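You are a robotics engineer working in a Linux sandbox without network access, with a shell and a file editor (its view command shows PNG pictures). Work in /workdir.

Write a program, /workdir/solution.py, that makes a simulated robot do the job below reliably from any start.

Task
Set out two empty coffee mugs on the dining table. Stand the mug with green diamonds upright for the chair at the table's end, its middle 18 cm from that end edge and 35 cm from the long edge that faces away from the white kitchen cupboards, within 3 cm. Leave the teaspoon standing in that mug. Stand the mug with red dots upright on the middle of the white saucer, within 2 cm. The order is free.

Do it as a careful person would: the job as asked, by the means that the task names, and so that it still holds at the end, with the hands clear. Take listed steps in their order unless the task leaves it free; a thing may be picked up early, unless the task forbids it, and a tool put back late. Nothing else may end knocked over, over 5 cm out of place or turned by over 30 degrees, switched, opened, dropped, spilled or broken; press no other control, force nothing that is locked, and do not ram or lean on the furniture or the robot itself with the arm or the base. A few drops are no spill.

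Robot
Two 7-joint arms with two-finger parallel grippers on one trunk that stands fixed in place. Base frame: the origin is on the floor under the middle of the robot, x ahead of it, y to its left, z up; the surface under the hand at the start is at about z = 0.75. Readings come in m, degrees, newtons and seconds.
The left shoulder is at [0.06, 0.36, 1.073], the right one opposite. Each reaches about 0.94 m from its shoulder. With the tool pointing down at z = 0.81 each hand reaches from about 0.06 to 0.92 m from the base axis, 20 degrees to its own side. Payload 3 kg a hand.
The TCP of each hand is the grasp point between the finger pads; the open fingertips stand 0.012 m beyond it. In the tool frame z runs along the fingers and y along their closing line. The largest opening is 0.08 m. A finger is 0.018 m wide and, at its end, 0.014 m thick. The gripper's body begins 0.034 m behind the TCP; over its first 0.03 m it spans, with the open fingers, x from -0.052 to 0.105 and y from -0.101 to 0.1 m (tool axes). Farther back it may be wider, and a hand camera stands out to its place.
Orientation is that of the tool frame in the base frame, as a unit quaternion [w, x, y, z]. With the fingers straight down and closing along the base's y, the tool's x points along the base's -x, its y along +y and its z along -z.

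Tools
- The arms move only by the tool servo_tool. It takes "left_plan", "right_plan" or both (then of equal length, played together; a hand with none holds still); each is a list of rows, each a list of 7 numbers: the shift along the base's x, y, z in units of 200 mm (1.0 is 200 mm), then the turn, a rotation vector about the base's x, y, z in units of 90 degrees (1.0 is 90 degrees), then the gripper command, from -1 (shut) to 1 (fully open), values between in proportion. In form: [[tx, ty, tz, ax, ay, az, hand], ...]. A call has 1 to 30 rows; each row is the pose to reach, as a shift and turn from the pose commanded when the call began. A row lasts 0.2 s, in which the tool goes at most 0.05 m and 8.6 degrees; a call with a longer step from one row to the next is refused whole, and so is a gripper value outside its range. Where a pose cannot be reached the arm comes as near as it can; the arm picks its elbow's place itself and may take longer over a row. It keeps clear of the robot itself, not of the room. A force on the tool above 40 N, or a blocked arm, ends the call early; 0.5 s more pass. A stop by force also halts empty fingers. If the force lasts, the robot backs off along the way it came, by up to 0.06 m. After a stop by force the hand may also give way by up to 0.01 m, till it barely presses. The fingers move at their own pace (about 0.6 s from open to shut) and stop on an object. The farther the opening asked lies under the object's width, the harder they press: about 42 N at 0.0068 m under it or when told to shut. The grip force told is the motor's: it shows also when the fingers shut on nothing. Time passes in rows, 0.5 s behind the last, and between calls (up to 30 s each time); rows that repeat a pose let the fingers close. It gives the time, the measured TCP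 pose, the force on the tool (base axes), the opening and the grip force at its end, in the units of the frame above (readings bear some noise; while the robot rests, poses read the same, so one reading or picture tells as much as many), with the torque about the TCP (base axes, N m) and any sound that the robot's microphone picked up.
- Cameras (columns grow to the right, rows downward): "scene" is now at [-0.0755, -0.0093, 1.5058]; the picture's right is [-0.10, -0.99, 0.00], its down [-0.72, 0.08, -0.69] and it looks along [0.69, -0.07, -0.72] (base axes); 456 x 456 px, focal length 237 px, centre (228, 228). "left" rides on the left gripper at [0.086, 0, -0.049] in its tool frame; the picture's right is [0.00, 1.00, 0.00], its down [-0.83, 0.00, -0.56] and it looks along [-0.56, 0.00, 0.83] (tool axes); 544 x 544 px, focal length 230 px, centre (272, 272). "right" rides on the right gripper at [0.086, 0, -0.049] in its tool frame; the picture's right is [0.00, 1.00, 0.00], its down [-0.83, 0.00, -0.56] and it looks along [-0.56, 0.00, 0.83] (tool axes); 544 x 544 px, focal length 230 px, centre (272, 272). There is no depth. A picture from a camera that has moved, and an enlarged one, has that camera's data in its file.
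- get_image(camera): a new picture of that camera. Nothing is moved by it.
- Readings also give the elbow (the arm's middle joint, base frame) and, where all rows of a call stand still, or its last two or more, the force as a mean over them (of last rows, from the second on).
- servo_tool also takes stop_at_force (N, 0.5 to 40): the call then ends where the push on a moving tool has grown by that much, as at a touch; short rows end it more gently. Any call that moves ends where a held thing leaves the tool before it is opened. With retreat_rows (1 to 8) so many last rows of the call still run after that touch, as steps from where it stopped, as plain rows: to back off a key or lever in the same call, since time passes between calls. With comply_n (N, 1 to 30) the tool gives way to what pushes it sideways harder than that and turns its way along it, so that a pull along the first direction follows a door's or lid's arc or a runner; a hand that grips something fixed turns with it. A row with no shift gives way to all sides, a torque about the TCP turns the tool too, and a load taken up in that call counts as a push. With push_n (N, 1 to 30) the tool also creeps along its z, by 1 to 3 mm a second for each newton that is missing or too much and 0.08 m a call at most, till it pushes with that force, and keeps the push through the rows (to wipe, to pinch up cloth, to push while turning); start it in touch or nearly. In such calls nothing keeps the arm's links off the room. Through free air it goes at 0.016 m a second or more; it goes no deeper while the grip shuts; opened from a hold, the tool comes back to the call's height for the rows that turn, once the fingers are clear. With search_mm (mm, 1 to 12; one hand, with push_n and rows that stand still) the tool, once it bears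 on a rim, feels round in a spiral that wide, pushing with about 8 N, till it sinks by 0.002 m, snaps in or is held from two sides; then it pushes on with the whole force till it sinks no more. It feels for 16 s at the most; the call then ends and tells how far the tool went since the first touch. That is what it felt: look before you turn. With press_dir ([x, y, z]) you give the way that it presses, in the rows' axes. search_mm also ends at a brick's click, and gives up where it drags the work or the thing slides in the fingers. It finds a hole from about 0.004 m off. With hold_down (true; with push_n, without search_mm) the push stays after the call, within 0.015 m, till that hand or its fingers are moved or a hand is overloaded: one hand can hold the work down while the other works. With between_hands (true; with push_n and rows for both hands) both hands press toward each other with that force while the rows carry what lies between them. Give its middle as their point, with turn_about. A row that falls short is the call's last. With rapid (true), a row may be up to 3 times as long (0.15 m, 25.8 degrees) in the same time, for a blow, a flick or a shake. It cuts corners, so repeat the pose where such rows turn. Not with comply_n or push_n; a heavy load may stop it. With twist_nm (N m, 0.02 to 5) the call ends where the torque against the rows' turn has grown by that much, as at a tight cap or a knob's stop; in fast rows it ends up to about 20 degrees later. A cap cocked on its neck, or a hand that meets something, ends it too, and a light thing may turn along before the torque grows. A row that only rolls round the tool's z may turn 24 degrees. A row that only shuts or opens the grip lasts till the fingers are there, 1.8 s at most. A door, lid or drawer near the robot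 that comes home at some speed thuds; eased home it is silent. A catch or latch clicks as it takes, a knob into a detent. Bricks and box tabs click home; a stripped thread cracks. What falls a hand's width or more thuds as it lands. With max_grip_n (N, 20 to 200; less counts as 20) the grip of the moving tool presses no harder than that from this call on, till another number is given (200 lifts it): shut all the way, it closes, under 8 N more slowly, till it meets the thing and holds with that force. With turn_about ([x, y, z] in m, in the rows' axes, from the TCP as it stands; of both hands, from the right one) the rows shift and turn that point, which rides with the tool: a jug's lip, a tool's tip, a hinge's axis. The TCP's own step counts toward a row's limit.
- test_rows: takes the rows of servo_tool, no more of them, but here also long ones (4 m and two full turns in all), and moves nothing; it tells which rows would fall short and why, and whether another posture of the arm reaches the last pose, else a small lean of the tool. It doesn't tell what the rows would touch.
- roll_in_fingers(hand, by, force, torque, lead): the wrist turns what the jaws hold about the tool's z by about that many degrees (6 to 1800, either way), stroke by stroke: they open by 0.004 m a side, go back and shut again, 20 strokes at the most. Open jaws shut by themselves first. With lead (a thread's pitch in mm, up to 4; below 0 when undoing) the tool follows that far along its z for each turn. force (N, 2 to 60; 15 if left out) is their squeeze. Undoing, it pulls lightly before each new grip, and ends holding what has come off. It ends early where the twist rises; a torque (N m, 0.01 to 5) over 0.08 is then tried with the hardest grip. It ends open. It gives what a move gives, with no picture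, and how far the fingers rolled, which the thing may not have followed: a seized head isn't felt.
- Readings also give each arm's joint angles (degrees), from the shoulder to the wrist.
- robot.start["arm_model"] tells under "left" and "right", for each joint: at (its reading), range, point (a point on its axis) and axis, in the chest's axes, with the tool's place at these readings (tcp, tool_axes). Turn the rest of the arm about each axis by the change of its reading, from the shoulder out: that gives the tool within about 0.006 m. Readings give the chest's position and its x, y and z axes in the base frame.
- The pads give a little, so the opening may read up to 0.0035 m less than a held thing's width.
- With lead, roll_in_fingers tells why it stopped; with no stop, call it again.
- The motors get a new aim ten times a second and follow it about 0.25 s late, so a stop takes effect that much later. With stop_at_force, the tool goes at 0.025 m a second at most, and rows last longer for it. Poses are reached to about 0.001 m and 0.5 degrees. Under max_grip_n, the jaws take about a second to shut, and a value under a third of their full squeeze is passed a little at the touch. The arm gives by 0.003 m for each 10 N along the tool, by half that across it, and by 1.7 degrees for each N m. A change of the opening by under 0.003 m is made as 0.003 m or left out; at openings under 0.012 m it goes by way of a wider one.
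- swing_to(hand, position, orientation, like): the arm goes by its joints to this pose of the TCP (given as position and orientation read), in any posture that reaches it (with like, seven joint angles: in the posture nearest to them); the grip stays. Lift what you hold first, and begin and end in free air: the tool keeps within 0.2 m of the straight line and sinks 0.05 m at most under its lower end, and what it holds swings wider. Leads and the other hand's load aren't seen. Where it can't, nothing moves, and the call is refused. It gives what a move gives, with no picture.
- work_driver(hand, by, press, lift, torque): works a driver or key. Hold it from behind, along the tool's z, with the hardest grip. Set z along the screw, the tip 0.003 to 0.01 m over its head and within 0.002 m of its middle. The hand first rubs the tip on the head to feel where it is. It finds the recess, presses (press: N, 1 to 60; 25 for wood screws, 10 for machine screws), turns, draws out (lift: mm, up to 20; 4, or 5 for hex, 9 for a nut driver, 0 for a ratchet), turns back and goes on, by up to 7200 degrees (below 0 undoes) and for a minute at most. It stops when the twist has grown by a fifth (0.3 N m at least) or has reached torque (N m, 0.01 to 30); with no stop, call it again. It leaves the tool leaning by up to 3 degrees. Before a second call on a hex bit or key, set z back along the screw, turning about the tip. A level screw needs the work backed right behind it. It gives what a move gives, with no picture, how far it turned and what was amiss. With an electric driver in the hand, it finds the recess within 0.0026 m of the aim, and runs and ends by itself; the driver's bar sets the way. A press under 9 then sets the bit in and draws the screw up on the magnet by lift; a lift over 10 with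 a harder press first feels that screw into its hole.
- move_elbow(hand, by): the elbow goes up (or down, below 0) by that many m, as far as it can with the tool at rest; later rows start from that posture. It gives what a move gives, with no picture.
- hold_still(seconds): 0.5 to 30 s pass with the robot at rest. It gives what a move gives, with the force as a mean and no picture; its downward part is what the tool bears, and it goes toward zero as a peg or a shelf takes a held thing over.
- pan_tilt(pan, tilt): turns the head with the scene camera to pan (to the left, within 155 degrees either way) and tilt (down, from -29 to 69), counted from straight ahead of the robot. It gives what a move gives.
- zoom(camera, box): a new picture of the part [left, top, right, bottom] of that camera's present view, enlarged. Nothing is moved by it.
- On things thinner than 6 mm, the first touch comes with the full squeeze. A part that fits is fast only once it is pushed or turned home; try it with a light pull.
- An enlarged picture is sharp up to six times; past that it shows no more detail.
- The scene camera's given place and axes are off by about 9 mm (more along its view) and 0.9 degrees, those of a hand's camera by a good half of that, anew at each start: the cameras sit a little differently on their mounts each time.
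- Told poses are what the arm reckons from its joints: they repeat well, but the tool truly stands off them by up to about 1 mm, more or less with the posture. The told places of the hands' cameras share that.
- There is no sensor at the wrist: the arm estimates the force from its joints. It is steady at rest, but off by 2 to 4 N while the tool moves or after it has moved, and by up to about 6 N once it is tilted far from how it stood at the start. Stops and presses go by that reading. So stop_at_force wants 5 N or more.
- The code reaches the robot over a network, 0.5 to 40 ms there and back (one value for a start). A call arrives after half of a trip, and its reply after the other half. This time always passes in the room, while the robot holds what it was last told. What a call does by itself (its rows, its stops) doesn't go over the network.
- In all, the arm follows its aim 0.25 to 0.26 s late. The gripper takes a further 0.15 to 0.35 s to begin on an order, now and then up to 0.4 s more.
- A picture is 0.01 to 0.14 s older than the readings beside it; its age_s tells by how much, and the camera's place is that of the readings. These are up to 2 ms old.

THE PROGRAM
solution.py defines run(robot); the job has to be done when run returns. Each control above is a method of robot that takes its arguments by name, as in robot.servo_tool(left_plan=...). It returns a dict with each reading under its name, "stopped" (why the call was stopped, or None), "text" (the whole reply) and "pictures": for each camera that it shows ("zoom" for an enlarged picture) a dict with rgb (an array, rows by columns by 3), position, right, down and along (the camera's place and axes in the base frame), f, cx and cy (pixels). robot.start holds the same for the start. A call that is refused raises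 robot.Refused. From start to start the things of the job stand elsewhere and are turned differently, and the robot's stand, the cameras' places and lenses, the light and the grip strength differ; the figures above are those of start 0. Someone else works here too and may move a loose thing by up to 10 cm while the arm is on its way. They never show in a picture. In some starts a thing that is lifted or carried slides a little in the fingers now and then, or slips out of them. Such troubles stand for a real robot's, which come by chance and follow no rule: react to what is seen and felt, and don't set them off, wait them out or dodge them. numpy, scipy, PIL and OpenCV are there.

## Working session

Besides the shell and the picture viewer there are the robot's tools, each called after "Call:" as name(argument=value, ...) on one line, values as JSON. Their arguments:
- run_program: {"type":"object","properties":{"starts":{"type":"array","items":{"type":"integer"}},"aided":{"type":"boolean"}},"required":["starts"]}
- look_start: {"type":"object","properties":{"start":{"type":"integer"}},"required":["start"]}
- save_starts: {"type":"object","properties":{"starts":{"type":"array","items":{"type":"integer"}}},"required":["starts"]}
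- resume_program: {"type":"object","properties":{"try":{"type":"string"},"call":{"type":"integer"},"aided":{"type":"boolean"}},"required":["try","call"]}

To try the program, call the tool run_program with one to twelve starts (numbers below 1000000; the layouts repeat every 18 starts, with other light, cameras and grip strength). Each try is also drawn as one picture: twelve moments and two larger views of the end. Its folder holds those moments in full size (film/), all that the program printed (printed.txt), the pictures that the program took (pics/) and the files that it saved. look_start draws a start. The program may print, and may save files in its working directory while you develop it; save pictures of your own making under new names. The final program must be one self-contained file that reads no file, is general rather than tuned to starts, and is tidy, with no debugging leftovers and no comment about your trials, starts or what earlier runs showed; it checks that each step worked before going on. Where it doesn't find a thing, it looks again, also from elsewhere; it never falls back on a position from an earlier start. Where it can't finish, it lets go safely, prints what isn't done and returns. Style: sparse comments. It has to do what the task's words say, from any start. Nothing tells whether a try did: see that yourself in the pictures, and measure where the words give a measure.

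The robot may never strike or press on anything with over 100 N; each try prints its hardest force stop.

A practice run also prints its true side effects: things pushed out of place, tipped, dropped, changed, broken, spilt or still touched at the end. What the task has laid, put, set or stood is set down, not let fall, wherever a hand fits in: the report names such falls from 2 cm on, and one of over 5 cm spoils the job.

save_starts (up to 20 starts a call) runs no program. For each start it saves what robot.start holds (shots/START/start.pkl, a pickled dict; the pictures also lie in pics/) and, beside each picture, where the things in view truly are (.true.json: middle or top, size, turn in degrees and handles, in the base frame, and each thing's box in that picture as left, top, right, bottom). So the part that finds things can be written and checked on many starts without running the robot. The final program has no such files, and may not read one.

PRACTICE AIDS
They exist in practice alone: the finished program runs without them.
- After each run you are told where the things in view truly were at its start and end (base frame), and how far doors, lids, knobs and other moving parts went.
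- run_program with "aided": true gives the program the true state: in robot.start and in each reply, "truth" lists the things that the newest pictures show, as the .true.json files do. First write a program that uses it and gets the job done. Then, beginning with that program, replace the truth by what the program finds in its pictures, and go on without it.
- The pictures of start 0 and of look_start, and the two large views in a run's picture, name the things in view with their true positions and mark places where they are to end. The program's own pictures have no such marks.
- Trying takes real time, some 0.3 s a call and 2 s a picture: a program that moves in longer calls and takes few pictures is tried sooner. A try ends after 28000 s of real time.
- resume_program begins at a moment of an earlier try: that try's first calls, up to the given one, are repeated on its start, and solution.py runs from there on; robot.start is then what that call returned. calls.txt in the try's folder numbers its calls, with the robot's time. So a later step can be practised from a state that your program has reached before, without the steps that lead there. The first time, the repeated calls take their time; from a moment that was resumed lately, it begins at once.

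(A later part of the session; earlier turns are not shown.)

```bash
cd /workdir && cat src/d_plan.py
```

```text
# ---------------------------------------------------------------- planning

ROOMY, TIGHTEST = 0.035, 0.008
HOVER, CARRY = 0.10, 0.035
RIM_OPENING, EMPTY = 0.036, 0.0005
SPOON_LEAN, SPOON_HOVER, LEANING_HOLD = 14.0, 0.105, Hold(-0.027, 30)


def box(xs, ys, zs, spacing=0.012):
    points = lattice(*[np.linspace(a, b, int((b - a) / spacing) + 2) for a, b in (xs, ys, zs)])
    return points[((points == points.min(0)) | (points == points.max(0))).any(1)]


def hand_shape(opening):
    """Points on the hand in the tool frame: fingers, body, cable box, camera and wrist."""
    finger = np.array([[x, opening / 2 + y * np.interp(z, [-0.034, 0], [0.028, 0.015]), z]
                       for x, y, z in product((-0.009, 0.009), (0, 1), np.linspace(-0.034, 0.012, 6))])
    return np.vstack([finger, finger * [1, -1, 1],
                      box((-0.02, 0.02), (-0.103, 0.103), (-0.11, -0.034)),
                      box((-0.053, -0.029), (-0.017, 0.017), (-0.083, -0.042)),
                      box((0.076, 0.11), (-0.013, 0.013), (-0.093, -0.05)),
                      box((-0.075, 0.075), (-0.075, 0.075), (-0.17, -0.115), 0.03)])


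def crowding(gaps):
    return np.where(gaps < TIGHTEST, np.inf, ((ROOMY - gaps) / 0.01) ** 2)


class Room:
    """What is in the way, as points."""

    def __init__(self, table, clouds):
        self.table, self.tree = table, cKDTree(np.vstack(list(clouds)))

    def plus(self, cloud):
        return Room(self.table, [self.tree.data, cloud])

    def gaps_at(self, points, radius=0.0):
        gaps = self.tree.query(points, distance_upper_bound=ROOMY + radius)[0]
        return np.minimum(gaps - radius, ROOMY)

    def gaps(self, shape, poses):
        return self.gaps_at(placed(shape, np.array(poses))).min(-1)

    def crowding(self, shape, poses):
        return crowding(self.gaps(shape, poses))

    def route(self, shape, grasp, release):
        """A low way over the table round what stands on it: cost and poses."""
        across = np.cross(release[:3] - grasp[:3], raised(1))
        across = np.r_[across / (np.linalg.norm(across) + 1e-9), 0, 0, 0]
        allowed = min(0.015, self.gaps(shape, [grasp, release]).min() - 0.002)
        options = sorted((200 * (lift - CARRY) + 8 * abs(aside) + abs(share - 0.5), lift, aside, share)
                         for lift, aside, share in product(
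                             (CARRY, 0.07, 0.125), np.arange(-0.2, 0.21, 0.05), (0.5, 0.2, 0.8)))
        best = np.inf, None
        for cost, lift, aside, share in options:
            via = grasp + share * (release - grasp) + aside * across
            if cost >= best[0] or self.table.inset(via) < 0.03:
                continue
            poses = [lifted(pose, lift) for pose in (grasp, via, release)]
            gaps = self.gaps(shape, between(poses, 0.025, 12))
            cost += ((ROOMY - gaps.min()) / 0.01) ** 2 / 2 + np.mean(((ROOMY - gaps) / 0.01) ** 2)
            if gaps.min() >= allowed and cost < best[0]:
                best = cost, poses
        return best


@dataclass
class Plan:
    cost: float
    arm: Arm = None
    grasp: np.ndarray = None
    release: np.ndarray = None
    shape: np.ndarray = None
    hold: Hold = None
    route: list = None


def cheapest(plans, count):
    return sorted((p for p in plans if np.isfinite(p.cost)), key=lambda p: p.cost)[:count]


def with_strain(plans, room, path):
    for arm in {p.arm for p in plans}:
        own = [p for p in plans if p.arm is arm]
        for plan, cost in zip(own, arm.strain(np.array([path(p) for p in own]), room)):
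            plan.cost += cost + 3 * sum(
                distance(plan.grasp, failed) < 0.015 and abs(plan.grasp[3] - failed[3]) < 12
                for failed in arm.failed_grasps)
    return plans


def with_route(plans, room):
    """The best of these carrying plans, once the arm's strain and the way across are counted."""
    plans = with_strain(cheapest(plans, 600), room, lambda p: [
        lifted(p.grasp, 2 * HOVER), p.grasp, lifted(p.release, CARRY), p.release])
    best = Plan(np.inf)
    for plan in cheapest(plans, 10):
        if plan.cost < best.cost:
            cost, route = room.route(plan.shape, plan.grasp, plan.release)
            best = min(best, replace(plan, cost=plan.cost + cost, route=route), key=lambda p: p.cost)
    return best


def rim_pose(mug, bearing, yaw, pitch):
    tcp = point(mug.xy, mug.foot + MUG_H - 0.018) + (MUG_R - 0.0035) * heading(bearing)
    return np.array([*tcp, yaw, pitch, 0])


def plan_mug(arms, room, mug, goal, foot=0.0, contents=None):
    """Chooses a pinch of the rim that is clear of the handle and free at both ends."""
    hand, plans = hand_shape(RIM_OPENING), []
    turns = np.array([0, -30, 30, -60, 60, -100, 100, -150, 150])
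    for bearing, side, pitch in product(mug.handle + np.arange(50, 311, 20), (-90, 90), (0, -15, 15)):
        grasp = rim_pose(mug, bearing, bearing + side, pitch)
        if contents is not None and cKDTree(contents).query(placed(hand, grasp))[0].min() < 0.012:
            continue
        cost = room.crowding(hand, [grasp])[0] + abs(pitch) / 10
        if np.isinf(cost):
            continue
        shape = np.vstack([hand, in_tool(mug.points(), grasp)])
        releases = [rim_pose(replace(mug, xy=goal - OFF_CENTRE * heading(mug.handle + t)[:2], foot=foot),
                             bearing + t, grasp[3] + t, pitch) for t in turns]
        costs = cost + room.crowding(shape, releases) + np.abs(turns) / 60
        for arm in arms:
            unwind = arm.unwound(grasp) - grasp
            plans += [Plan(c + abs(grasp[3] + unwind[3]) / 150, arm, grasp + unwind, r + unwind, shape)
                      for c, r in zip(costs, releases)]
    return with_route(plans, room)


def hanging_pose(hold, mug, yaw):
    """The tool's pose with the spoon standing in the mug, its handle leaning away from the hand."""
    pose = np.array([0, 0, 0, yaw, hold.pitch + SPOON_LEAN - 90, 0])
    tip = placed(hold.shape(np.array([[0.07, 0, 0.009]])), pose)[0]
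    pose[:3] = point(mug.xy, MUG_FLOOR + 0.001) + 0.010 * heading(yaw) - tip
    return pose


def spoon_path(plan):
    return [lifted(plan.grasp, 2 * HOVER), plan.grasp, lifted(plan.grasp, 0.17),
            lifted(plan.release, SPOON_HOVER), plan.release]


def spoon_pinches(arms, room, spoon, holds):
    """The best of these holds for hands coming down on the lying spoon; each has a cost."""
    plans = []
    for hold, cost in holds:
        grasp, held = hold.pose(spoon), hold.shape(spoon_outline(0))
        cost += room.crowding(hand_shape(hold.opening), [grasp])[0]
        if hold.skew:
            swing = [grasp - [0, 0, 0, back, 0, 0] for back in (0, hold.skew / 3, hold.skew * 2 / 3)]
            cost += room.crowding(held, swing).max() / 2
        shape = np.vstack([hand_shape(0.028), held])
        plans += [Plan(cost, arm, arm.unwound(grasp), shape=shape, hold=hold) for arm in arms]
    plans = with_strain(cheapest(plans, 500), room, lambda p: [lifted(p.grasp, 2 * HOVER), p.grasp])
    return cheapest(plans, 16)


def plan_spoon_into(arms, room, spoon, mug):
    """Chooses a leaning pinch of the handle, from which the wrist can stand the spoon up."""
    with_mug, plans = room.plus(mug.points()), []
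    holds = [(replace(LEANING_HOLD, pitch=pitch), abs(pitch - 30) / 5) for pitch in (30, 35, 24, 18)]
    for pinch in spoon_pinches(arms, with_mug, spoon, holds):
        releases = [pinch.arm.unwound(hanging_pose(pinch.hold, mug, yaw)) for yaw in range(0, 360, 20)]
        plans += [replace(pinch, cost=pinch.cost + cost + abs(pinch.grasp[3] - release[3]) / 120,
                          release=release)
                  for release, cost in zip(releases, room.crowding(pinch.shape, releases))]
    plans = cheapest(with_strain(cheapest(plans, 300), with_mug, spoon_path), 10)
    for plan in plans:
        plan.cost += room.crowding(plan.shape, between(spoon_path(plan)[2:4], 0.03)).max()
    return min(plans, key=lambda p: p.cost, default=Plan(np.inf))


def open_places(arms, room, spoon, mug):
    """Places on the open table from which the spoon goes well into the mug, with their costs."""
    room = room.plus(mug.points())
    places = [Spoon(np.array([x, y]), yaw) for x, y, yaw in lattice(
        np.arange(0.44, 0.76, 0.04), np.arange(-0.32, 0.2, 0.04), np.arange(100, 261, 40))]
    places = [s for s in places if room.table.inset(s.points()).min() > 0.04]
    gaps = np.minimum(room.gaps(hand_shape(0.05), [LEANING_HOLD.pose(s) for s in places]),
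                      [room.gaps_at(s.points(), 0.015).min() for s in places])
    costs = 2 * crowding(gaps) + [5 * distance(s.xy, spoon.xy) for s in places]
    plans = [Plan(cost, arm, arm.unwound(LEANING_HOLD.pose(s)),
                  arm.unwound(hanging_pose(LEANING_HOLD, mug, 40)), shape=s)
             for arm, (s, cost) in product(arms, zip(places, costs))]
    plans = cheapest(with_strain(cheapest(plans, 500), room, spoon_path), 40)
    return [(plan.shape, plan.cost) for plan in plans]


def plan_spoon_aside(arms, room, spoon, places):
    """Chooses any free pinch of the spoon, and one of the places to lay it."""
    holds = [(Hold(along, pitch, flip, skew),
              abs(pitch) / 25 + 40 * abs(along + 0.012) + flip / 2 + (skew / 30) ** 2)
             for along, pitch, flip, skew in product(
                 (-0.012, -0.025, -0.038), (0, -12, -22, 15, 30), (False, True), range(-48, 49, 16))]
    plans = []
    for pinch, (place, cost) in product(spoon_pinches(arms, room, spoon, holds), places):
        release = pinch.arm.unwound(replace(pinch.hold, skew=0.0).pose(place))
        cost += room.crowding(pinch.shape, [release])[0] + abs(pinch.grasp[3] - release[3]) / 120
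        plans.append(replace(pinch, cost=pinch.cost + cost, release=release))
    return with_route(plans, room)
```

```bash
cd /workdir && cat src/e_job.py debug_tail.py build.sh ev.sh
```

```text
# ---------------------------------------------------------------- the job

VIEWPOINTS = {"left": np.array([[0.66, 0.38, 1.05, -50, 5, 0], [0.68, 0.22, 1.08, 0, 25, 0],
                                [0.50, 0.33, 1.12, 0, 15, 0]]),
              "right": np.array([[0.68, -0.30, 1.05, 50, 5, 0], [0.68, -0.12, 1.08, 0, 25, 0],
                                 [0.50, -0.35, 1.12, 0, 15, 0]])}
VIEW_SHIFTS = np.array([[0, 0, 0, 0, 0, 0], [-0.08, -0.04, -0.03, -25, -12, 0],
                        [0.04, -0.08, 0.0, 20, 8, 0]])
CLEAR_Z = 1.0
AIMS = {"dotted": "the dotted mug on the saucer", "diamond": "the diamond mug at its place",
        "spoon": "the teaspoon in the diamond mug"}


@dataclass
class Scene:
    table: Table
    saucer: np.ndarray
    dotted: Mug
    diamond: Mug
    spoon: Spoon = None
    contents: np.ndarray = None
    clutter: np.ndarray = None

    @property
    def goal(self):
        return self.table.spot(FROM_SIDE, FROM_END)

    def room(self, *without):
        clouds = {"clutter": self.clutter, "saucer": saucer_points(self.saucer),
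                  "dotted": self.dotted.points(), "diamond": self.diamond.points(),
                  "spoon": self.spoon and self.spoon.points(), "contents": self.contents}
        return Room(self.table, [cloud for name, cloud in clouds.items()
                                 if name not in without and cloud is not None])

    def undone(self):
        checks = {"dotted": distance(self.dotted.middle, self.saucer) < 0.010,
                  "diamond": distance(self.diamond.middle, self.goal) < 0.012,
                  "spoon": self.contents is not None}
        return [name for name, done in checks.items() if not done]


class Job:
    def __init__(self, robot):
        self.arms = [Arm(robot, "left"), Arm(robot, "right")]
        self.table, self.undone = None, list(AIMS)

    def park(self):
        for arm in self.arms:
            home, pose = VIEWPOINTS[arm.side][-1], arm.pose
            if pose[2] < CLEAR_Z:
                arm.try_move(lifted(pose, CLEAR_Z - pose[2]), step=0.025)
            if arm.pose[2] > CLEAR_Z - 0.05 and distance(pose, home) > 0.01:
                arm.grip = 1.0
                arm.try_move(home)
            if distance(arm.pose, home) < 0.01:
                arm.tidy_elbow()

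    def gather_views(self, shift):
        views = []
        for arm in self.arms:
            own, arm.grip = [], 1.0
            for pose in VIEWPOINTS[arm.side] + shift * [1, arm.outward, 1, arm.outward, 1, 1]:
                arm.try_move(pose)
                own.append(arm.look())
            if shift.any():
                arm.try_move(VIEWPOINTS[arm.side][-1])
            if arm.mount is None:
                arm.mount = camera_mount(own)
            views += [v.remount(np.zeros(6) if arm.mount is None else arm.mount) for v in own]
        return views

    def survey(self, views):
        space, saucer = standing_space(views), find_saucer(views)
        if saucer is None:
            raise Impasse("the saucer was not found")
        dotted, diamond = (find_mug(views, space, saucer, colour) for colour in ("red", "green"))
        if not (dotted and diamond):
            raise Impasse("a mug was not found standing")
        self.table = self.table or find_table(views, [saucer, dotted.xy, diamond.xy])
        if not self.table:
            raise Impasse("the table's edges were not found")
        scene = Scene(self.table, saucer, dotted, diamond, find_spoon(views, self.table))
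        if not scene.spoon:
            scene.contents = find_standing_spoon(views, diamond)
        scene.clutter = find_clutter(views, space, scene.room().tree.data)
        return scene

    def options(self, scene):
        """Plans for the steps that are due, in the preferred order, each with its action."""
        if "dotted" in self.undone:
            room = scene.room("dotted", "saucer")
            yield plan_mug(self.arms, room, scene.dotted, scene.saucer, SAUCER_FLOOR), self.move_dotted
        if scene.spoon:
            mug = replace(scene.diamond, xy=scene.goal) if "diamond" in self.undone else scene.diamond
            room = scene.room("spoon", "diamond")
            into = plan_spoon_into(self.arms, room, scene.spoon, mug)
            if into.cost > 3:
                places = open_places(self.arms, room, scene.spoon, mug)
                aside = plan_spoon_aside(self.arms, scene.room("spoon"), scene.spoon, places)
                otherwise = into.cost
                if "diamond" in self.undone:
                    later = plan_spoon_aside(self.arms, room.plus(mug.points()), scene.spoon, places)
                    otherwise = min(otherwise, later.cost)
                if aside.cost + 1 < otherwise:
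                    yield aside, self.lay_spoon_aside
                    if otherwise > aside.cost + 4:
                        return
            if "diamond" not in self.undone:
                yield into, self.stand_spoon
        if "diamond" in self.undone:
            room = scene.room("diamond", "contents")
            yield plan_mug(self.arms, room, scene.diamond, scene.goal, 0.0, scene.contents), self.move_diamond

    def choose(self, scene):
        best = Plan(np.inf), None
        for option in self.options(scene):
            best = min(best, option, key=lambda o: o[0].cost)
            if best[0].cost < 5:
                break
        if best[1] is None:
            raise Impasse("no free way was found" if scene.spoon else "the teaspoon was not found")
        return best

    def next_step(self):
        """Surveys the table, from more sides if need be, and picks a step; None when all is done."""
        views, reason = [], None
        for shift in VIEW_SHIFTS:
            views += self.gather_views(shift)
            try:
                scene = self.survey(views)
                self.undone = scene.undone()
                return (scene, *self.choose(scene)) if self.undone else None
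            except Impasse as impasse:
                reason = impasse
        raise reason

    def pick(self, plan, opening, heights, sighted):
        """Comes down on a thing, correcting by a new picture before each stage."""
        arm, grasp = plan.arm, plan.grasp
        arm.grip = opening / 0.04 - 1
        arm.move(lifted(grasp, 2 * HOVER), lifted(grasp, HOVER))
        for height, allowed in zip(heights, (0.016, 0.009)):
            seen = sighted(arm.look(), grasp)
            if distance(seen, grasp) > allowed or abs(seen[3] - grasp[3]) > 8:
                raise Setback("the thing has moved")
            grasp = seen
            arm.move(lifted(grasp, height + 0.035), lifted(grasp, height), step=0.01, stop_at_force=8)
        return grasp

    @contextmanager
    def holding(self, arm, grasp, opening):
        """Shuts the hand. After a setback, what it still holds goes back to where it was."""
        arm.open_to(0.0)
        trail = [lifted(grasp, 0.015)]

        def carry(goal, **options):
            if not EMPTY < arm.width < 0.013:
                raise Setback("the fingers do not hold what they should")
            arm.move(goal, **{"step": 0.02, "turn": 6.0, **options})
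            trail.append(goal)
        try:
            carry(trail[0], step=0.005)
            yield carry
        except Setback:
            if arm.width > EMPTY and arm.pose[2] > grasp[2] + 0.005:
                arm.try_move(*trail[::-1], step=0.02, turn=6.0)
                arm.feel_down(np.r_[arm.pose[:2], grasp[2], arm.pose[3:]])
            raise
        finally:
            arm.open_to(opening)

    def move_mug(self, plan, mug, saucer=None):
        arm, release = plan.arm, plan.release

        def sighted(view, _):
            xy, support = fit_mug([view], mug.xy, mug.foot)
            if support < 0.3:
                raise Setback("the mug is not where it was seen")
            return plan.grasp + np.r_[xy - mug.xy, 0, 0, 0, 0]
        grasp = self.pick(plan, RIM_OPENING, (0.042, 0.0), sighted)
        with self.holding(arm, grasp, RIM_OPENING) as carry:
            for pose in [np.r_[grasp[:2], plan.route[0][2:]], *plan.route[1:]]:
                carry(pose)
            if saucer is not None:
                held = placed(in_tool(mug.points(), plan.grasp), arm.pose)
                xy, support = fit_saucer([arm.look().hide(held)], saucer)
                if support < 0.4 or distance(xy, saucer) > 0.014:
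                    raise Setback("the saucer is not where it was seen")
                release = release + np.r_[xy - saucer, 0, 0, 0, 0]
            carry(lifted(release, 0.022), step=0.01, stop_at_force=8)
            arm.feel_down(release)

    def move_dotted(self, plan, scene):
        self.move_mug(plan, scene.dotted, scene.saucer)

    def move_diamond(self, plan, scene):
        self.move_mug(plan, scene.diamond)

    def pick_spoon(self, plan, spoon):
        def sighted(view, grasp):
            if np.isnan(view.sample(view.light, spoon.points()[spoon_outline(0)[:, 0] > 0.025])).mean() > 0.25:
                return grasp
            seen, support = fit_spoon(view, spoon)
            if support < 0.3:
                raise Setback("the spoon is not where it was seen")
            pose = plan.hold.pose(seen)
            pose[3] = grasp[3] + wrapped(pose[3] - grasp[3])
            return pose
        grasp = self.pick(plan, plan.hold.opening, (0.03, 0.012), sighted)
        plan.arm.try_move(lifted(grasp, 0.0008), step=0.002, stop_at_force=6)
        if plan.arm.pose[2] > grasp[2] + 0.003:
            raise Setback("the fingertips met something above the table")
        return grasp

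    def lay_spoon_aside(self, plan, scene):
        grasp = self.pick_spoon(plan, scene.spoon)
        with self.holding(plan.arm, grasp, 0.028) as carry:
            for pose in [np.r_[grasp[:2], plan.route[0][2], grasp[3:]], *plan.route[1:]]:
                carry(pose)
            carry(lifted(plan.release, 0.012), step=0.01)
            plan.arm.try_move(lifted(plan.release, 0.001), step=0.002, stop_at_force=6)

    def stand_spoon(self, plan, scene):
        arm, mug, grasp = plan.arm, scene.diamond, self.pick_spoon(plan, scene.spoon)
        with self.holding(arm, grasp, 0.024) as carry:
            carry(lifted(grasp, 0.17))
            carry(lifted(plan.release, SPOON_HOVER))
            view = arm.look()
            hold, support = fit_hold(view, plan.hold)
            if support < 0.6 or arm.width < 0.0028:
                raise Setback("the spoon has turned in the fingers")
            view.hide(placed(hold.shape(spoon_outline(0.002)), arm.pose))
            xy, support = fit_mug([view], mug.xy)
            if support < 0.3 or distance(xy, mug.xy) > 0.014:
                raise Setback("the mug is not where it was seen")
            release = hanging_pose(hold, replace(mug, xy=xy), plan.release[3])
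            carry(lifted(release, SPOON_HOVER))
            carry(lifted(release, 0.015), step=0.01, stop_at_force=8)
            arm.try_move(release, step=0.002, stop_at_force=6)
        back = arm.pose - np.r_[0.06 * tool_axes(arm.pose)[:, 2], 0, 0, 0]
        arm.move(back, step=0.008)

    def work(self, steps=20):
        for steps_left in range(steps, -1, -1):
            self.park()
            step = self.next_step()
            if step is None or not steps_left:
                return
            scene, plan, action = step
            try:
                action(plan, scene)
            except Setback as setback:
                plan.arm.failed_grasps.append(plan.grasp)
                print("Looking again:", setback)


def run(robot):
    job = Job(robot)
    try:
        job.work()
    except Impasse as impasse:
        print("Giving up:", impasse)
    job.park()
    print("Not done: " + "; ".join(AIMS[name] for name in job.undone) if job.undone else "Done.")


# ======== DEBUG WRAPPER (development only) ========
import pickle as _pk, sys as _sys, time as _time
np.set_printoptions(precision=3, suppress=True, linewidth=200)
_LOG, _EV = [], []
def _say(*a):
    _EV.append(' '.join(str(x) for x in a))
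_look = Arm.look
def _dlook(self):
    r = self.robot.get_image(camera=self.side); p = r["pictures"][self.side]
    _LOG.append(dict(pic=dict(p), pose=self.pose, opening=self.width, side=self.side, tag=_sys._getframe(1).f_code.co_name,
                     truth=r.get('truth') or self.reply.get('truth'), ev=len(_EV), joints=self.read('joint angles')))
    _say('look', len(_LOG)-1, self.side, _LOG[-1]['tag'])
    return View(p, self.pose, self.width, np.zeros(6) if self.mount is None else self.mount)
Arm.look = _dlook
_servo = Arm.servo
def _dservo(self, rows, **o):
    _servo(self, rows, **o)
    _say('  servo', self.side[0], len(rows), 't', self.reply['clock'], self.pose, 'w', self.width, 'F', self.read('ft_force'), 'j', np.round(self.read('joint angles')).astype(int), (self.reply['stopped'] or '')[:90], self.reply.get('sound') or '')
Arm.servo = _dservo
def _wrap(name, show):
    f = globals()[name]
    def g(*a, **k):
        t = _time.process_time(); r = f(*a, **k)
        if _sys._getframe(1).f_code.co_name not in ('find_mug', 'find_spoon', 'find_saucer', '<genexpr>', '<listcomp>'):
            _say(name, show(r), f'{_time.process_time()-t:.1f}s')
        return r
    globals()[name] = g
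def _sp(p): return f"{p.cost:.1f}" + ('' if p.arm is None else f" {p.arm.side} {p.grasp} {p.release} {p.hold or ''}" + (f" lift {p.route[0][2]-p.grasp[2]:.3f} via {p.route[1][:2]}" if p.route else ''))
for _n in ('fit_mug', 'fit_saucer', 'fit_spoon', 'fit_hold', 'find_mug', 'find_saucer', 'find_spoon', 'find_table'): _wrap(_n, repr)
for _n in ('plan_mug', 'plan_spoon_into', 'plan_spoon_aside'): _wrap(_n, _sp)
def _step(name):
    f = getattr(Job, name)
    def g(self, plan, *a):
        _say('STEP', name); print(name.replace('move_','')[:5], f'{plan.cost:.0f}{plan.arm.side[0]}', end='; ')
        try: return f(self, plan, *a)
        except Setback as e:
            _say('SETBACK', e); raise
    setattr(Job, name, g)
for _n in ('move_dotted', 'move_diamond', 'lay_spoon_aside', 'stand_spoon'): _step(_n)
_init = Job.__init__
def _dinit(self, robot):
    _init(self, robot); globals()['_JOB'] = self
Job.__init__ = _dinit
_te = Arm.tidy_elbow
def _dte(self):
    j = np.round(self.read('joint angles')); _te(self)
    if np.abs(j - self.read('joint angles')).max() > 1 or abs(j[2]-self.rest[2]) > 15: _say('  elbow', self.side[0], j, np.round(self.read('joint angles')), self.pose)
Arm.tidy_elbow = _dte
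_sv = Job.survey
def _dsv(self, views):
    try: sc = _sv(self, views)
    except Impasse as e:
        _say('IMPASSE', e); print('IMP', e, end='; '); raise
    _say('SURVEY', len(views), sc.undone(), 'lying', round(SCORES['lying'], 2), 'standing', None if sc.spoon else round(SCORES['standing'], 2),
         'err', np.round(1e3*(sc.dotted.middle - sc.saucer)), np.round(1e3*(sc.diamond.middle - sc.goal)))
    return sc
Job.survey = _dsv
_run = run
def run(robot):
    try: _run(robot)
    except SystemExit: pass
    finally:
        _pk.dump(dict(views=_LOG, mounts={a.side: a.mount for a in _JOB.arms}), open('log.pkl', 'wb'))
        open('events.txt', 'w').write('\n'.join(_EV))
#!/bin/bash
cd /workdir; cat src/[a-e]_*.py > see.py
if [ "$1" = final ]; then cp see.py solution.py; else cat see.py debug_tail.py > solution.py; fi
python3 -c "import solution"
#!/bin/bash
# compact events: drop survey moves
grep -v -e 'gather_views' runs/$1/events.txt | grep -v -E 'servo . [0-9]+ t [0-9.]+ \[ *[0-9.]+ +-?[0-9.]+ +1\.(0[4-9]|1)' | sed -E 's/np\.float64//g; s/array//g; s/ +/ /g; s/([0-9]\.[0-9]{3})[0-9]+/\1/g' | cut -c1-${2:-210}
```

```bash
cd /workdir && cat src/b_see.py
```

```text
# ---------------------------------------------------------------- seeing

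@dataclass
class Mug:
    xy: np.ndarray
    handle: float
    foot: float = 0.0

    @property
    def middle(self):
        return self.xy + OFF_CENTRE * heading(self.handle)[:2]

    def points(self):
        wall = [MUG_R * heading(a) + raised(z)
                for a in range(0, 360, 12) for z in np.linspace(0, MUG_H, 10)]
        ear = [r * heading(self.handle) + raised(z)
               for r in np.linspace(0, HANDLE_R, 9) for z in np.linspace(0.02, 0.075, 7)]
        return point(self.xy, self.foot) + np.array(wall + ear)


def saucer_points(xy):
    return point(xy) + np.array([r * heading(a) + raised(SAUCER_H * r / SAUCER_R)
                                 for r in np.linspace(0.01, SAUCER_R, 7) for a in range(0, 360, 6)])


@dataclass
class Spoon:
    xy: np.ndarray
    yaw: float

    def points(self, margin=0.0):
        return point(self.xy) + spoon_outline(margin) @ frame(self.yaw).T


def spoon_outline(margin, scale=1.0):
    """Points along both sides of the spoon, in its own frame."""
    along = np.r_[np.linspace(-0.066, 0.02, 18), np.linspace(0.027, 0.068, 12)]
    half = np.interp(along, SPOON[:, 0], SPOON[:, 1]) * scale + margin
    height = np.interp(along, SPOON[:, 0], SPOON[:, 2])
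    return np.vstack([np.c_[along, half, height], np.c_[along, -half, height]])


class View:
    """A hand camera's picture, with the colour measures that tell things from wood."""

    def __init__(self, picture, pose, opening, mount):
        self.told = (np.array(picture["position"]),
                     np.stack([picture["right"], picture["down"], picture["along"]], 1))
        self.focal, self.centre = picture["f"], np.array([picture["cx"], picture["cy"]])
        self.pose, self.opening = pose, opening
        self.rgb = cv2.GaussianBlur(picture["rgb"].astype(np.float32), (0, 0), 0.7) + 3
        red, green, blue = np.moveaxis(self.rgb, 2, 0)
        self.blueness, self.greenness = blue / red, green / red
        self.light = np.log(red + green + blue)
        tint = green / (red + blue)
        tint /= np.median(tint)
        self.red = (tint < 0.8) & (self.greenness < 0.7)
        self.green = (tint > 1.13) & (self.greenness > 0.85)
        self.china = np.maximum(np.clip((self.blueness - 0.5) / 0.25, 0, 1), self.red | self.green)
        self.remount(mount)

    def remount(self, mount):
        position, axes = self.told
        self.position = position + axes @ mount[:3]
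        self.axes = axes @ Rotation.from_rotvec(mount[3:]).as_matrix()
        finger = np.vstack([lattice([-0.011, 0.011], [-0.002, 0.017], [-0.006, 0.014]),
                            lattice([-0.013, 0.013], [-0.002, 0.032], [-0.036])])
        finger[:, 1] += self.opening / 2
        palm = lattice([-0.022, 0.022], [-0.1, 0.1], [-0.06, -0.032])
        self.hidden = np.zeros(self.light.shape, bool)
        for part in (finger, finger * [1, -1, 1], palm):
            self.hide(placed(part, self.pose))
        return self

    def silhouette(self, points):
        hull = cv2.convexHull(self.project(points).astype(np.int32))
        return cv2.fillConvexPoly(np.zeros(self.light.shape, np.uint8), hull, 1) > 0

    def hide(self, points):
        self.hidden |= self.silhouette(points)
        return self

    def project(self, points):
        local = (points - self.position) @ self.axes
        return self.focal * local[..., :2] / np.maximum(local[..., 2:], 1e-3) + self.centre

    def sample(self, image, points):
        """The image's values at these points; NaN out of view and behind the hand."""
        column, row = np.moveaxis(self.project(points) - 0.5, -1, 0)
        return ndimage.map_coordinates(np.where(self.hidden, np.nan, image), [row, column],
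                                       order=1, cval=np.nan)

    def plan_view(self, image, xs, ys, height, outside=0.0):
        """The image as it falls on a level grid."""
        basis = np.array([[0, xs[1] - xs[0], xs[0]], [ys[1] - ys[0], 0, ys[0]],
                          [0, 0, TABLE_Z + height]])
        basis[:, 2] -= self.position
        lens = np.array([[self.focal, 0, self.centre[0] - 0.5],
                         [0, self.focal, self.centre[1] - 0.5], [0, 0, 1]])
        mapping = lens @ self.axes.T @ basis
        plan = cv2.warpPerspective(np.where(self.hidden, outside, image).astype(np.float32), mapping,
                                   (len(ys), len(xs)), borderValue=outside,
                                   flags=cv2.INTER_LINEAR | cv2.WARP_INVERSE_MAP)
        depth = (mapping[2, 0] * np.arange(len(ys)) + mapping[2, 1] * np.arange(len(xs))[:, None]
                 + mapping[2, 2])
        return np.where(depth > 0.02, plan, outside)

    def wood(self):
        """Pixels that show bare wood or its wide, even sheen, with not even a glass in front."""
        blueness = cv2.GaussianBlur(self.blueness, (0, 0), 0.8)
        woody = (self.greenness > 0.5) & (self.greenness < 0.85)
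        ahead = lattice(np.linspace(0.5, 0.95, 30), np.linspace(-0.3, 0.4, 40), [TABLE_Z])
        usual = np.nanpercentile(self.sample(np.where(woody, blueness, 1.0), ahead), 15)
        slope = np.hypot(*np.gradient(cv2.GaussianBlur(self.blueness, (0, 0), 1.3)))
        wide = ndimage.distance_transform_edt(woody & (blueness < 0.55) & (slope < 0.006)) > 30
        sheen = wide.any() & (ndimage.distance_transform_edt(~wide) < 30)
        return sheen | woody & (blueness < min(usual, 0.28) + 0.055)

    def oddness(self, depth):
        """How much each pixel stands out from its surroundings, as mirror-like steel does."""
        size = int(0.03 * self.focal / depth) * 2 + 1
        around = cv2.medianBlur(np.clip(self.rgb, 0, 255).astype(np.uint8), size) + 1.0
        light = np.abs(self.light - np.log(around.sum(2))) / 0.45
        tint = (self.blueness - around[..., 2] / around[..., 0]) / 0.25
        return np.clip(np.maximum(light, tint), 0, 1)


def mean_seen(values, least=0.3):
    """Mean over the last axis of what is in view; NaN where too little is."""
    seen = np.isfinite(values)
    mean = np.where(seen, values, 0).sum(-1) / np.maximum(seen.sum(-1), 1)
    return np.where(seen.mean(-1) >= least, mean, np.nan)


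def over_views(scores):
    """Mean over the views; of many, only the four best count, since a thing may be hidden."""
    best = -np.sort(-np.stack(scores, -1), -1)[..., :4]
    return np.nansum(best, -1) / np.maximum(np.isfinite(best).sum(-1), min(len(scores), 2))


def climb(score, guess, stages):
    """Coarse-to-fine grid search; a stage is (reach, step) with one value for each unknown."""
    best, value = np.array(guess, float), 0.0
    for stage, (reach, step) in enumerate(stages):
        trials = best + lattice(*[np.arange(-r, r + s / 2, s) for r, s in zip(reach, step)])
        values = score(trials, stage)
        best, value = trials[np.argmax(values)], float(values.max())
    return best, value


def peaks(score, xs, ys, count, apart):
    score = score.copy()
    for _ in range(count):
        i, j = np.unravel_index(np.argmax(score), score.shape)
        if score[i, j] <= 0:
            return
        yield (i, j), np.array([xs[i], ys[j]])
        score[np.hypot(xs[:, None] - xs[i], ys - ys[j]) < apart] = 0


def camera_mount(views):
    """Shift and turn of a hand camera on its mount, from where the open finger pads show."""
    brightest = np.max([v.rgb.max(2) / np.median(v.rgb[:300].max(2)) for v in views], 0)
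    dark = cv2.morphologyEx((brightest < 0.55).astype(np.uint8), cv2.MORPH_OPEN, np.ones((5, 5)))
    _, _, stats, middles = cv2.connectedComponentsWithStats(dark)
    middles = middles[(stats[:, 4] > 1000) & (stats[:, 4] < 4500)] + 0.5
    view = views[0].remount(np.zeros(6))
    pads = placed(np.array([[-0.0005, -0.045, 0.0035], [-0.0005, 0.045, 0.0035]]), view.pose)
    gaps = np.linalg.norm(view.project(pads)[:, None] - middles, axis=2)
    if not len(middles) or gaps.min(1).max() > 60:
        return None
    seen = middles[gaps.argmin(1)]
    spread = np.array([0.003, 0.003, 0.005, 0.007, 0.007, 0.007])

    def misfit(x):
        return np.r_[2 * (view.remount(x * spread).project(pads) - seen).ravel(), x]
    return least_squares(misfit, np.zeros(6)).x * spread


SCORES = {}
GRID_X, GRID_Y = np.arange(0.25, 1.15, 0.005), np.arange(-0.6, 0.65, 0.005)
LEVELS = np.arange(0.005, 0.33, 0.01)


def standing_space(views):
    """Voxels [x, y, level] through which no view sees wood and that stand on the table."""
    woods = [v.wood() for v in views]
    solid = np.stack([
        np.max([v.plan_view(w, GRID_X, GRID_Y, z) for v, w in zip(views, woods)], 0) < 0.7
        for z in LEVELS], -1)
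    solid = ndimage.binary_opening(solid, np.ones((2, 2, 1)))
    rooted = np.cumprod(solid, 2).astype(bool)
    return solid & ndimage.binary_dilation(rooted, np.ones((5, 5, 1)))


def disc(radius, hole=0.0):
    span = np.arange(-int(radius / 0.005), int(radius / 0.005) + 1) * 0.005
    distances = np.hypot(span[:, None], span)
    return (distances <= radius) & (distances >= hole)


def ring_mean(plan, inner, outer):
    ring = disc(outer, inner)
    return cv2.filter2D(plan.astype(float), -1, ring / ring.sum())


def cells_near(points, reach):
    cells = lattice(GRID_X, GRID_Y)
    gaps = cKDTree(points[:, :2]).query(cells, distance_upper_bound=reach)[0]
    return np.isfinite(gaps).reshape(len(GRID_X), -1)


def find_clutter(views, space, known):
    """Points that fill whatever else stands on the table. Wide pale things are flat ones."""
    height = (space * (LEVELS + 0.005)).max(2)
    pale = np.min([v.plan_view(v.china, GRID_X, GRID_Y, 0.02, 1.0) for v in views], 0) > 0.5
    flat = ndimage.binary_opening(ndimage.binary_fill_holes(pale), np.ones((23, 23)))
    flat = ndimage.binary_dilation(flat, disc(0.011))
    height[flat & (height < 0.13)] = 0.025
    height[cells_near(known, 0.012) & ~flat] = 0
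    height[cells_near(known, 0.006)] = 0
    height = ndimage.grey_opening(height, footprint=disc(0.018))
    solid = (height > 0.022)[..., None] & (LEVELS + 0.004 < height[..., None])
    skin = np.argwhere(solid & ~ndimage.binary_erosion(solid, np.ones((3, 3, 3))))
    return np.c_[GRID_X[skin[:, 0]], GRID_Y[skin[:, 1]], TABLE_Z + LEVELS[skin[:, 2]] + 0.005]


def step_across(view, image, inner, outer):
    return view.sample(image, inner) - view.sample(image, outer)


RING_STAGES = [((0.016, 0.016), (0.002, 0.002)), ((0.003, 0.003), (0.0005, 0.0005))]


def fit_saucer(views, guess):
    ring = heading(np.arange(0.0, 360, 6))

    def score(trials, stage):
        gap = (0.005, 0.003)[stage]
        middle = np.c_[trials, np.full(len(trials), TABLE_Z + SAUCER_H)][:, None]
        return over_views([mean_seen(step_across(
            v, v.china, middle + (SAUCER_R - gap) * ring, middle + (SAUCER_R + gap) * ring))
            for v in views])
    return climb(score, guess, RING_STAGES)


def find_saucer(views):
    china = np.min([v.plan_view(v.china, GRID_X, GRID_Y, SAUCER_H, 1.0) for v in views], 0)
    score = ring_mean(china, 0.045, 0.064) - ring_mean(china, 0.076, 0.09)
    fits = [fit_saucer(views, xy) for _, xy in peaks(score, GRID_X, GRID_Y, 3, 0.05)]
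    xy, support = max(fits, key=lambda fit: fit[1], default=(None, 0))
    return xy if support > 0.45 else None


def fit_mug(views, guess, foot=0.0):
    """Fits rim and flanks of an upright mug; gives its axis and how well the edges agree."""
    ring = heading(np.arange(0.0, 360, 7.5))
    top = raised(MUG_H - 0.001)

    def score(trials, stage):
        base = np.c_[trials, np.full(len(trials), TABLE_Z + foot)][:, None]
        scores = []
        for v in views:
            away = point(guess, foot) + top - v.position
            gap = max((0.003, 0.0012)[stage], 1.5 * np.linalg.norm(away) / v.focal)
            bearing = np.degrees(np.arctan2(away[1], away[0]))
            graze = np.degrees(np.arccos(min(MUG_R / np.hypot(*away[:2]), 1.0)))
            far = ring[ring @ heading(bearing) >= -np.cos(np.radians(graze)) - 1e-6]
            flanks = heading(bearing + 180 + np.repeat([-graze, graze], 6))
            rise = np.tile(np.linspace(0.3, 0.9, 6), 2)[:, None] * top
            out = np.vstack([far, flanks])
            edge = base + MUG_R * out + np.vstack([np.tile(top, (len(far), 1)), rise])
            outline = step_across(v, v.china, edge - gap * out, edge + gap * out)
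            lip = base + top + (MUG_R - MUG_WALL + 0.001) * ring
            hollow = np.clip(step_across(v, v.light, lip + gap * ring, lip - gap * ring), -0.3, 0.3)
            scores.append(0.65 * mean_seen(outline) + 0.35 * mean_seen(hollow) / 0.3)
        return over_views(scores)
    return climb(score, guess, RING_STAGES)


def pattern_share(views, xys, colour):
    """How much of the wall of a mug at each of these places shows the colour, china else."""
    band = lattice(np.arange(0.0, 360, 10), np.linspace(0.02, 0.06, 5))
    out = heading(band[:, 0])
    wall = np.c_[xys, np.full(len(xys), TABLE_Z)][:, None] + MUG_R * out + band[:, 1:] * raised(1)
    tints, chinas = [], []
    for v in views:
        sight = v.position - wall
        facing = (sight * out).sum(2) > 0.25 * np.linalg.norm(sight, axis=2)
        tints.append(np.where(facing, v.sample(getattr(v, colour), wall), np.nan))
        chinas.append(np.where(facing, v.sample(v.china, wall), np.nan))
    tint, china = (np.nan_to_num(mean_seen(np.hstack(s), 0.02)) for s in (tints, chinas))
    return np.clip(np.minimum(tint / 0.04, (0.7 - tint) / 0.2), 0, 1) * china ** 2


def handle_bearing(views, xy, foot):
    """The bearing at which a thin loop of china stands out from the mug."""
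    bearings = np.arange(0.0, 360, 4)
    loop = np.array([[0.052, 0.071], [0.06, 0.069], [0.066, 0.062], [0.068, 0.052], [0.065, 0.04]])
    ear = point(xy, foot) + heading(bearings)[:, None] * loop[:, :1] + loop[:, 1:] * raised(1)
    scores = []
    for v in views:
        size = int(0.009 * v.focal / np.linalg.norm(point(xy, MUG_H) - v.position)) * 2 + 1
        pale, bright = (cv2.morphologyEx(image, cv2.MORPH_TOPHAT, np.ones((size, size)))
                        for image in (v.china, v.light))
        thin = pale + 2 * np.minimum(bright / 0.4, 1) * v.china
        scores.append(mean_seen(v.sample(cv2.dilate(thin, np.ones((3, 3))), ear)))
    return bearings[np.argmax(ndimage.gaussian_filter1d(over_views(scores), 1, mode="wrap"))]


def find_mug(views, space, saucer, colour):
    body = space[..., 3:8].all(2)
    score = ndimage.binary_erosion(body, disc(0.025)) * 1.0
    score *= np.maximum(ring_mean(~body, 0.048, 0.065) - 0.2, 0)
    i, j = np.nonzero(score)
    score[i, j] *= pattern_share(views, np.c_[GRID_X[i], GRID_Y[j]], colour)
    best, most = None, 0.0
    for _, guess in peaks(score, GRID_X, GRID_Y, 6, 0.02):
        foot = SAUCER_FLOOR if distance(guess, saucer) < SAUCER_R - 0.02 else 0.0
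        xy, support = fit_mug(views, guess, foot)
        share = pattern_share(views, xy[None], colour)[0]
        if support > 0.3 and share > 0.3 and support * share > most:
            best, most = (xy, foot), support * share
    return best and Mug(best[0], handle_bearing(views, *best), best[1])


def fit_spoon(view, guess):
    """Fits a lying spoon: its outline has to stand out, and the table round it must not."""
    depth = np.linalg.norm(point(guess.xy) - view.position)
    oddness, gap = view.oddness(depth), 0.002 + 1.5 * depth / view.focal
    ends = np.array([[0.07 + gap, 0, 0.009]] * 4 + [[-0.069 - gap, 0, 0.002]] * 3)
    inside = np.vstack([spoon_outline(0, 0.3), spoon_outline(0, 0.85)])
    outside = np.vstack([spoon_outline(gap), ends])

    def score(trials, stage):
        origins = np.c_[trials[:, :2], np.full(len(trials), TABLE_Z)][:, None]
        axes = frame(trials[:, 2]).transpose(0, 2, 1)

        def mean(shape):
            values, bowl = view.sample(oddness, origins + shape @ axes), shape[:, 0] > 0.025
            return (mean_seen(values[:, bowl], 0.6) + mean_seen(values[:, ~bowl], 0.3)) / 2
        return np.nan_to_num(mean(inside) - mean(outside))
    best, support = climb(score, [*guess.xy, guess.yaw], [
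        ((0.012, 0.012, 9), (0.002, 0.002, 3)), ((0.002, 0.002, 2.25), (0.0005, 0.0005, 0.75))])
    return Spoon(best[:2], best[2]), support


def spoon_guesses(views, table):
    """Places where something thin and spoon-shaped stands out from the table in most views."""
    cell = 0.002
    xs, ys = np.arange(0.28, 1.0, cell), np.arange(-0.55, 0.5, cell)
    plans = [v.plan_view(v.oddness(v.position[2] - TABLE_Z), xs, ys, 0.008, np.nan) for v in views]
    odd = np.nan_to_num(mean_seen(np.stack(plans, -1), 1.5 / len(views)))
    busy = np.maximum(odd, np.min([v.plan_view(v.china, xs, ys, 0.008, 1.0) for v in views], 0))

    def response(image, shape, yaw):
        kernel = np.zeros((91, 91), np.float32)
        np.add.at(kernel, tuple(np.rint((shape @ frame(yaw).T)[:, :2] / cell + 45).astype(int).T), 1)
        return np.maximum(cv2.filter2D(image.astype(np.float32), -1, kernel / len(shape)), 0)
    core, around = np.vstack([spoon_outline(0, 0), spoon_outline(0, 0.6)]), spoon_outline(0.011)
    bowl, yaws = core[:, 0] > 0.025, np.arange(0.0, 360, 6)
    scores = np.array([np.sqrt(response(odd, core[bowl], a) * response(odd, core[~bowl], a))
                       - response(busy, around, a) for a in yaws])
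    on_table = table.inset(lattice(xs, ys)).reshape(odd.shape) > 0
    return [Spoon(xy, yaws[scores[:, i, j].argmax()])
            for (i, j), xy in peaks(scores.max(0) * on_table, xs, ys, 4, 0.04)]


def find_spoon(views, table):
    """The lying spoon that three views agree on and that is not the edge of something pale."""
    best, most = None, 0.4
    for guess in spoon_guesses(views, table):
        fits = []
        for v in views:
            spoon, support = fit_spoon(v, guess)
            pale = mean_seen(v.sample(v.china, spoon.points(0.012)).reshape(2, -1))
            fits.append((spoon, support * (1 - np.nan_to_num(pale).max())))
        spoons, supports = zip(*sorted(fits, key=lambda fit: fit[1])[-3:])
        if np.mean(supports) > most:
            best = Spoon(np.median([s.xy for s in spoons], 0), np.median([s.yaw for s in spoons]))
            most = np.mean(supports)
    SCORES['lying'] = most
    return best


def standing_spoon(mug, leans, along):
    """Points along spoons in the mug; a lean is the bearing on the rim and the tip's offset."""
    tip = point(mug.xy, mug.foot + MUG_FLOOR) + np.c_[leans[:, 1:], np.zeros(len(leans))]
    rim = point(mug.xy, mug.foot + MUG_H) + (MUG_R - MUG_WALL - 0.002) * heading(leans[:, 0])
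    ways = (rim - tip) / np.linalg.norm(rim - tip, axis=1, keepdims=True)
    return tip[:, None] + along[:, None] * ways[:, None]


def ridge(view, image, lines):
    """By how much the image along each line differs from both sides in the same sense."""
    across = np.cross(lines[:, -1] - lines[:, 0], lines[:, 0] - view.position)[:, None]
    across *= 0.006 / np.linalg.norm(across, axis=2, keepdims=True)
    left, right = (step_across(view, image, lines, lines + side) for side in (across, -across))
    return np.maximum(np.minimum(left, right), np.minimum(-left, -right))


def find_standing_spoon(views, mug):
    """Points along the steel handle that rises out of the mug, if three views show one."""
    offsets = np.arange(-0.024, 0.025, 0.008)
    leans = lattice(np.arange(0.0, 360, 3), offsets, offsets)
    leans = leans[np.hypot(leans[:, 1], leans[:, 2]) < 0.026]
    scores = [np.zeros(len(leans))] * 3
    for v in views:
        xy, support = fit_mug([v], mug.xy, mug.foot)
        if support > 0.3:
            seen = replace(mug, xy=xy)
            mouth = point(xy, mug.foot + MUG_H) + (MUG_R - MUG_WALL) * heading(np.arange(0.0, 360, 10))
            wall = np.where(v.silhouette(seen.points()) & ~v.silhouette(mouth), np.nan, 0)
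            lines = standing_spoon(seen, leans, np.linspace(0.045, 0.132, 20))
            steel = np.clip(np.maximum(ridge(v, v.light + wall, lines) / 0.25,
                                       ridge(v, v.blueness + wall, lines) / 0.15), 0, 1)
            scores.append(np.nansum(steel, 1) / (np.isfinite(steel).sum(1) + 4))
    score = np.sort(scores, 0)[-3:].mean(0)
    SCORES['standing'] = score.max()
    if score.max() < 0.36:
        return None
    return standing_spoon(mug, leans[[score.argmax()]], np.linspace(0, 0.145, 30))[0]


@dataclass
class Hold:
    """A pinch of the spoon: where along it, and how far the fingers lean away from the camera.

    The camera is on the bowl's side unless flipped. Jaws that come down askew swing the spoon round.
    """
    along: float
    pitch: float
    flip: bool = False
    skew: float = 0.0

    @property
    def opening(self):
        skew = np.radians(abs(self.skew))
        return 0.028 / np.cos(skew) + 0.018 * np.tan(skew)

    def pose(self, spoon):
        """The tool's pose with its fingertips on the table."""
        lean = np.radians(abs(self.pitch))
        height = 0.012 * np.cos(lean) + 0.009 * np.sin(lean)
        return np.array([*point(spoon.xy, height) + self.along * heading(spoon.yaw),
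                         spoon.yaw + (0 if self.flip else 180) + self.skew, self.pitch, 0])

    def shape(self, points):
        """Points of the held spoon's frame in the tool's."""
        return in_tool(point((0, 0)) + points, replace(self, skew=0.0).pose(Spoon(np.zeros(2), 0.0)))


def fit_hold(view, guess):
    """Measures from its outline how the spoon sits in the fingers."""
    colours = np.log(np.moveaxis(view.rgb, 2, 0))
    inner, outer = spoon_outline(-0.0008), spoon_outline(0.0008)
    bowl = inner[:, 0] > 0.025
    tip = np.array([[0.069, 0, 0.009]] * 3), np.array([[0.0715, 0, 0.009]] * 3)
    rims = np.stack([np.vstack([inner[bowl], tip[0]]), np.vstack([outer[bowl], tip[1]])])

    def score(trials, stage):
        points = np.array([Hold(a, p).shape(rims) + [0, side, 0] for a, p, side in trials])
        seen = np.array([view.sample(c, placed(points, view.pose)) for c in colours])
        contrast = np.clip(np.abs(seen[:, :, 0] - seen[:, :, 1]).mean(0) / 0.35, 0, 1)
        drift = np.abs(trials[:, 0] - guess.along) * 3 + np.abs(trials[:, 1] - guess.pitch) * 0.002
        return np.nan_to_num(mean_seen(contrast, 0.7)) - drift
    best, support = climb(score, [guess.along, guess.pitch, 0], [
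        ((0.015, 30, 0.003), (0.0015, 2.5, 0.001)), ((0.001, 2, 0.0005), (0.0005, 1, 0.0005))])
    return Hold(*best[:2]), support


@dataclass
class Table:
    """The near long edge and the end edge, each as its offset along its inward normal."""
    yaw: float
    side: float
    end: float

    def inset(self, xy):
        local = np.asarray(xy)[..., :2] @ frame(self.yaw)[:2, :2]
        return np.minimum(local[..., 0] - self.side, local[..., 1] - self.end)

    def spot(self, from_side, from_end):
        return frame(self.yaw)[:2, :2] @ [self.side + from_side, self.end + from_end]


def edge_strength(views, lines, normal):
    """The colour step across each line that three views agree on at the table's height."""
    strengths = []
    for v in views:
        inner, outer = lines + 0.005 * normal, lines - 0.005 * normal
        steps = [mean_seen(np.clip(step_across(v, image, inner, outer) / full, -1, 1), 0.4)
                 for image, full in ((v.blueness, 0.06), (v.greenness, 0.06), (v.light, 0.2))]
        strengths.append(np.nan_to_num(np.linalg.norm(steps, axis=0)))
    return np.sort(strengths, 0)[-3:].prod(0) ** (1 / 3)


def find_table(views, things):
    """Finds the two edges as the strongest straight steps beyond the things on the table."""
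    def strongest(yaws, axis, offsets, span):
        found = []
        for yaw in yaws:
            normal, along = frame(yaw).T[[axis, 1 - axis]]
            lines = offsets[:, None, None] * normal + span[:, None] * along + raised(TABLE_Z)
            strength = ndimage.gaussian_filter1d(edge_strength(views, lines, normal), 1)
            found.append((strength.max(), yaw, offsets[strength.argmax()]))
        return max(found)
    low = np.min(things, 0)
    side_strength, yaw, side = strongest(np.arange(-12, 12.1, 0.5), 0,
                                         np.arange(0.2, low[0], 0.002), np.linspace(-0.2, 0.4, 60))
    end_strength, _, end = strongest([yaw], 1, np.arange(-0.7, low[1] - 0.03, 0.002),
                                     side + np.linspace(0.12, 0.45, 60))
    return Table(yaw, side, end) if min(side_strength, end_strength) > 0.4 else None
```

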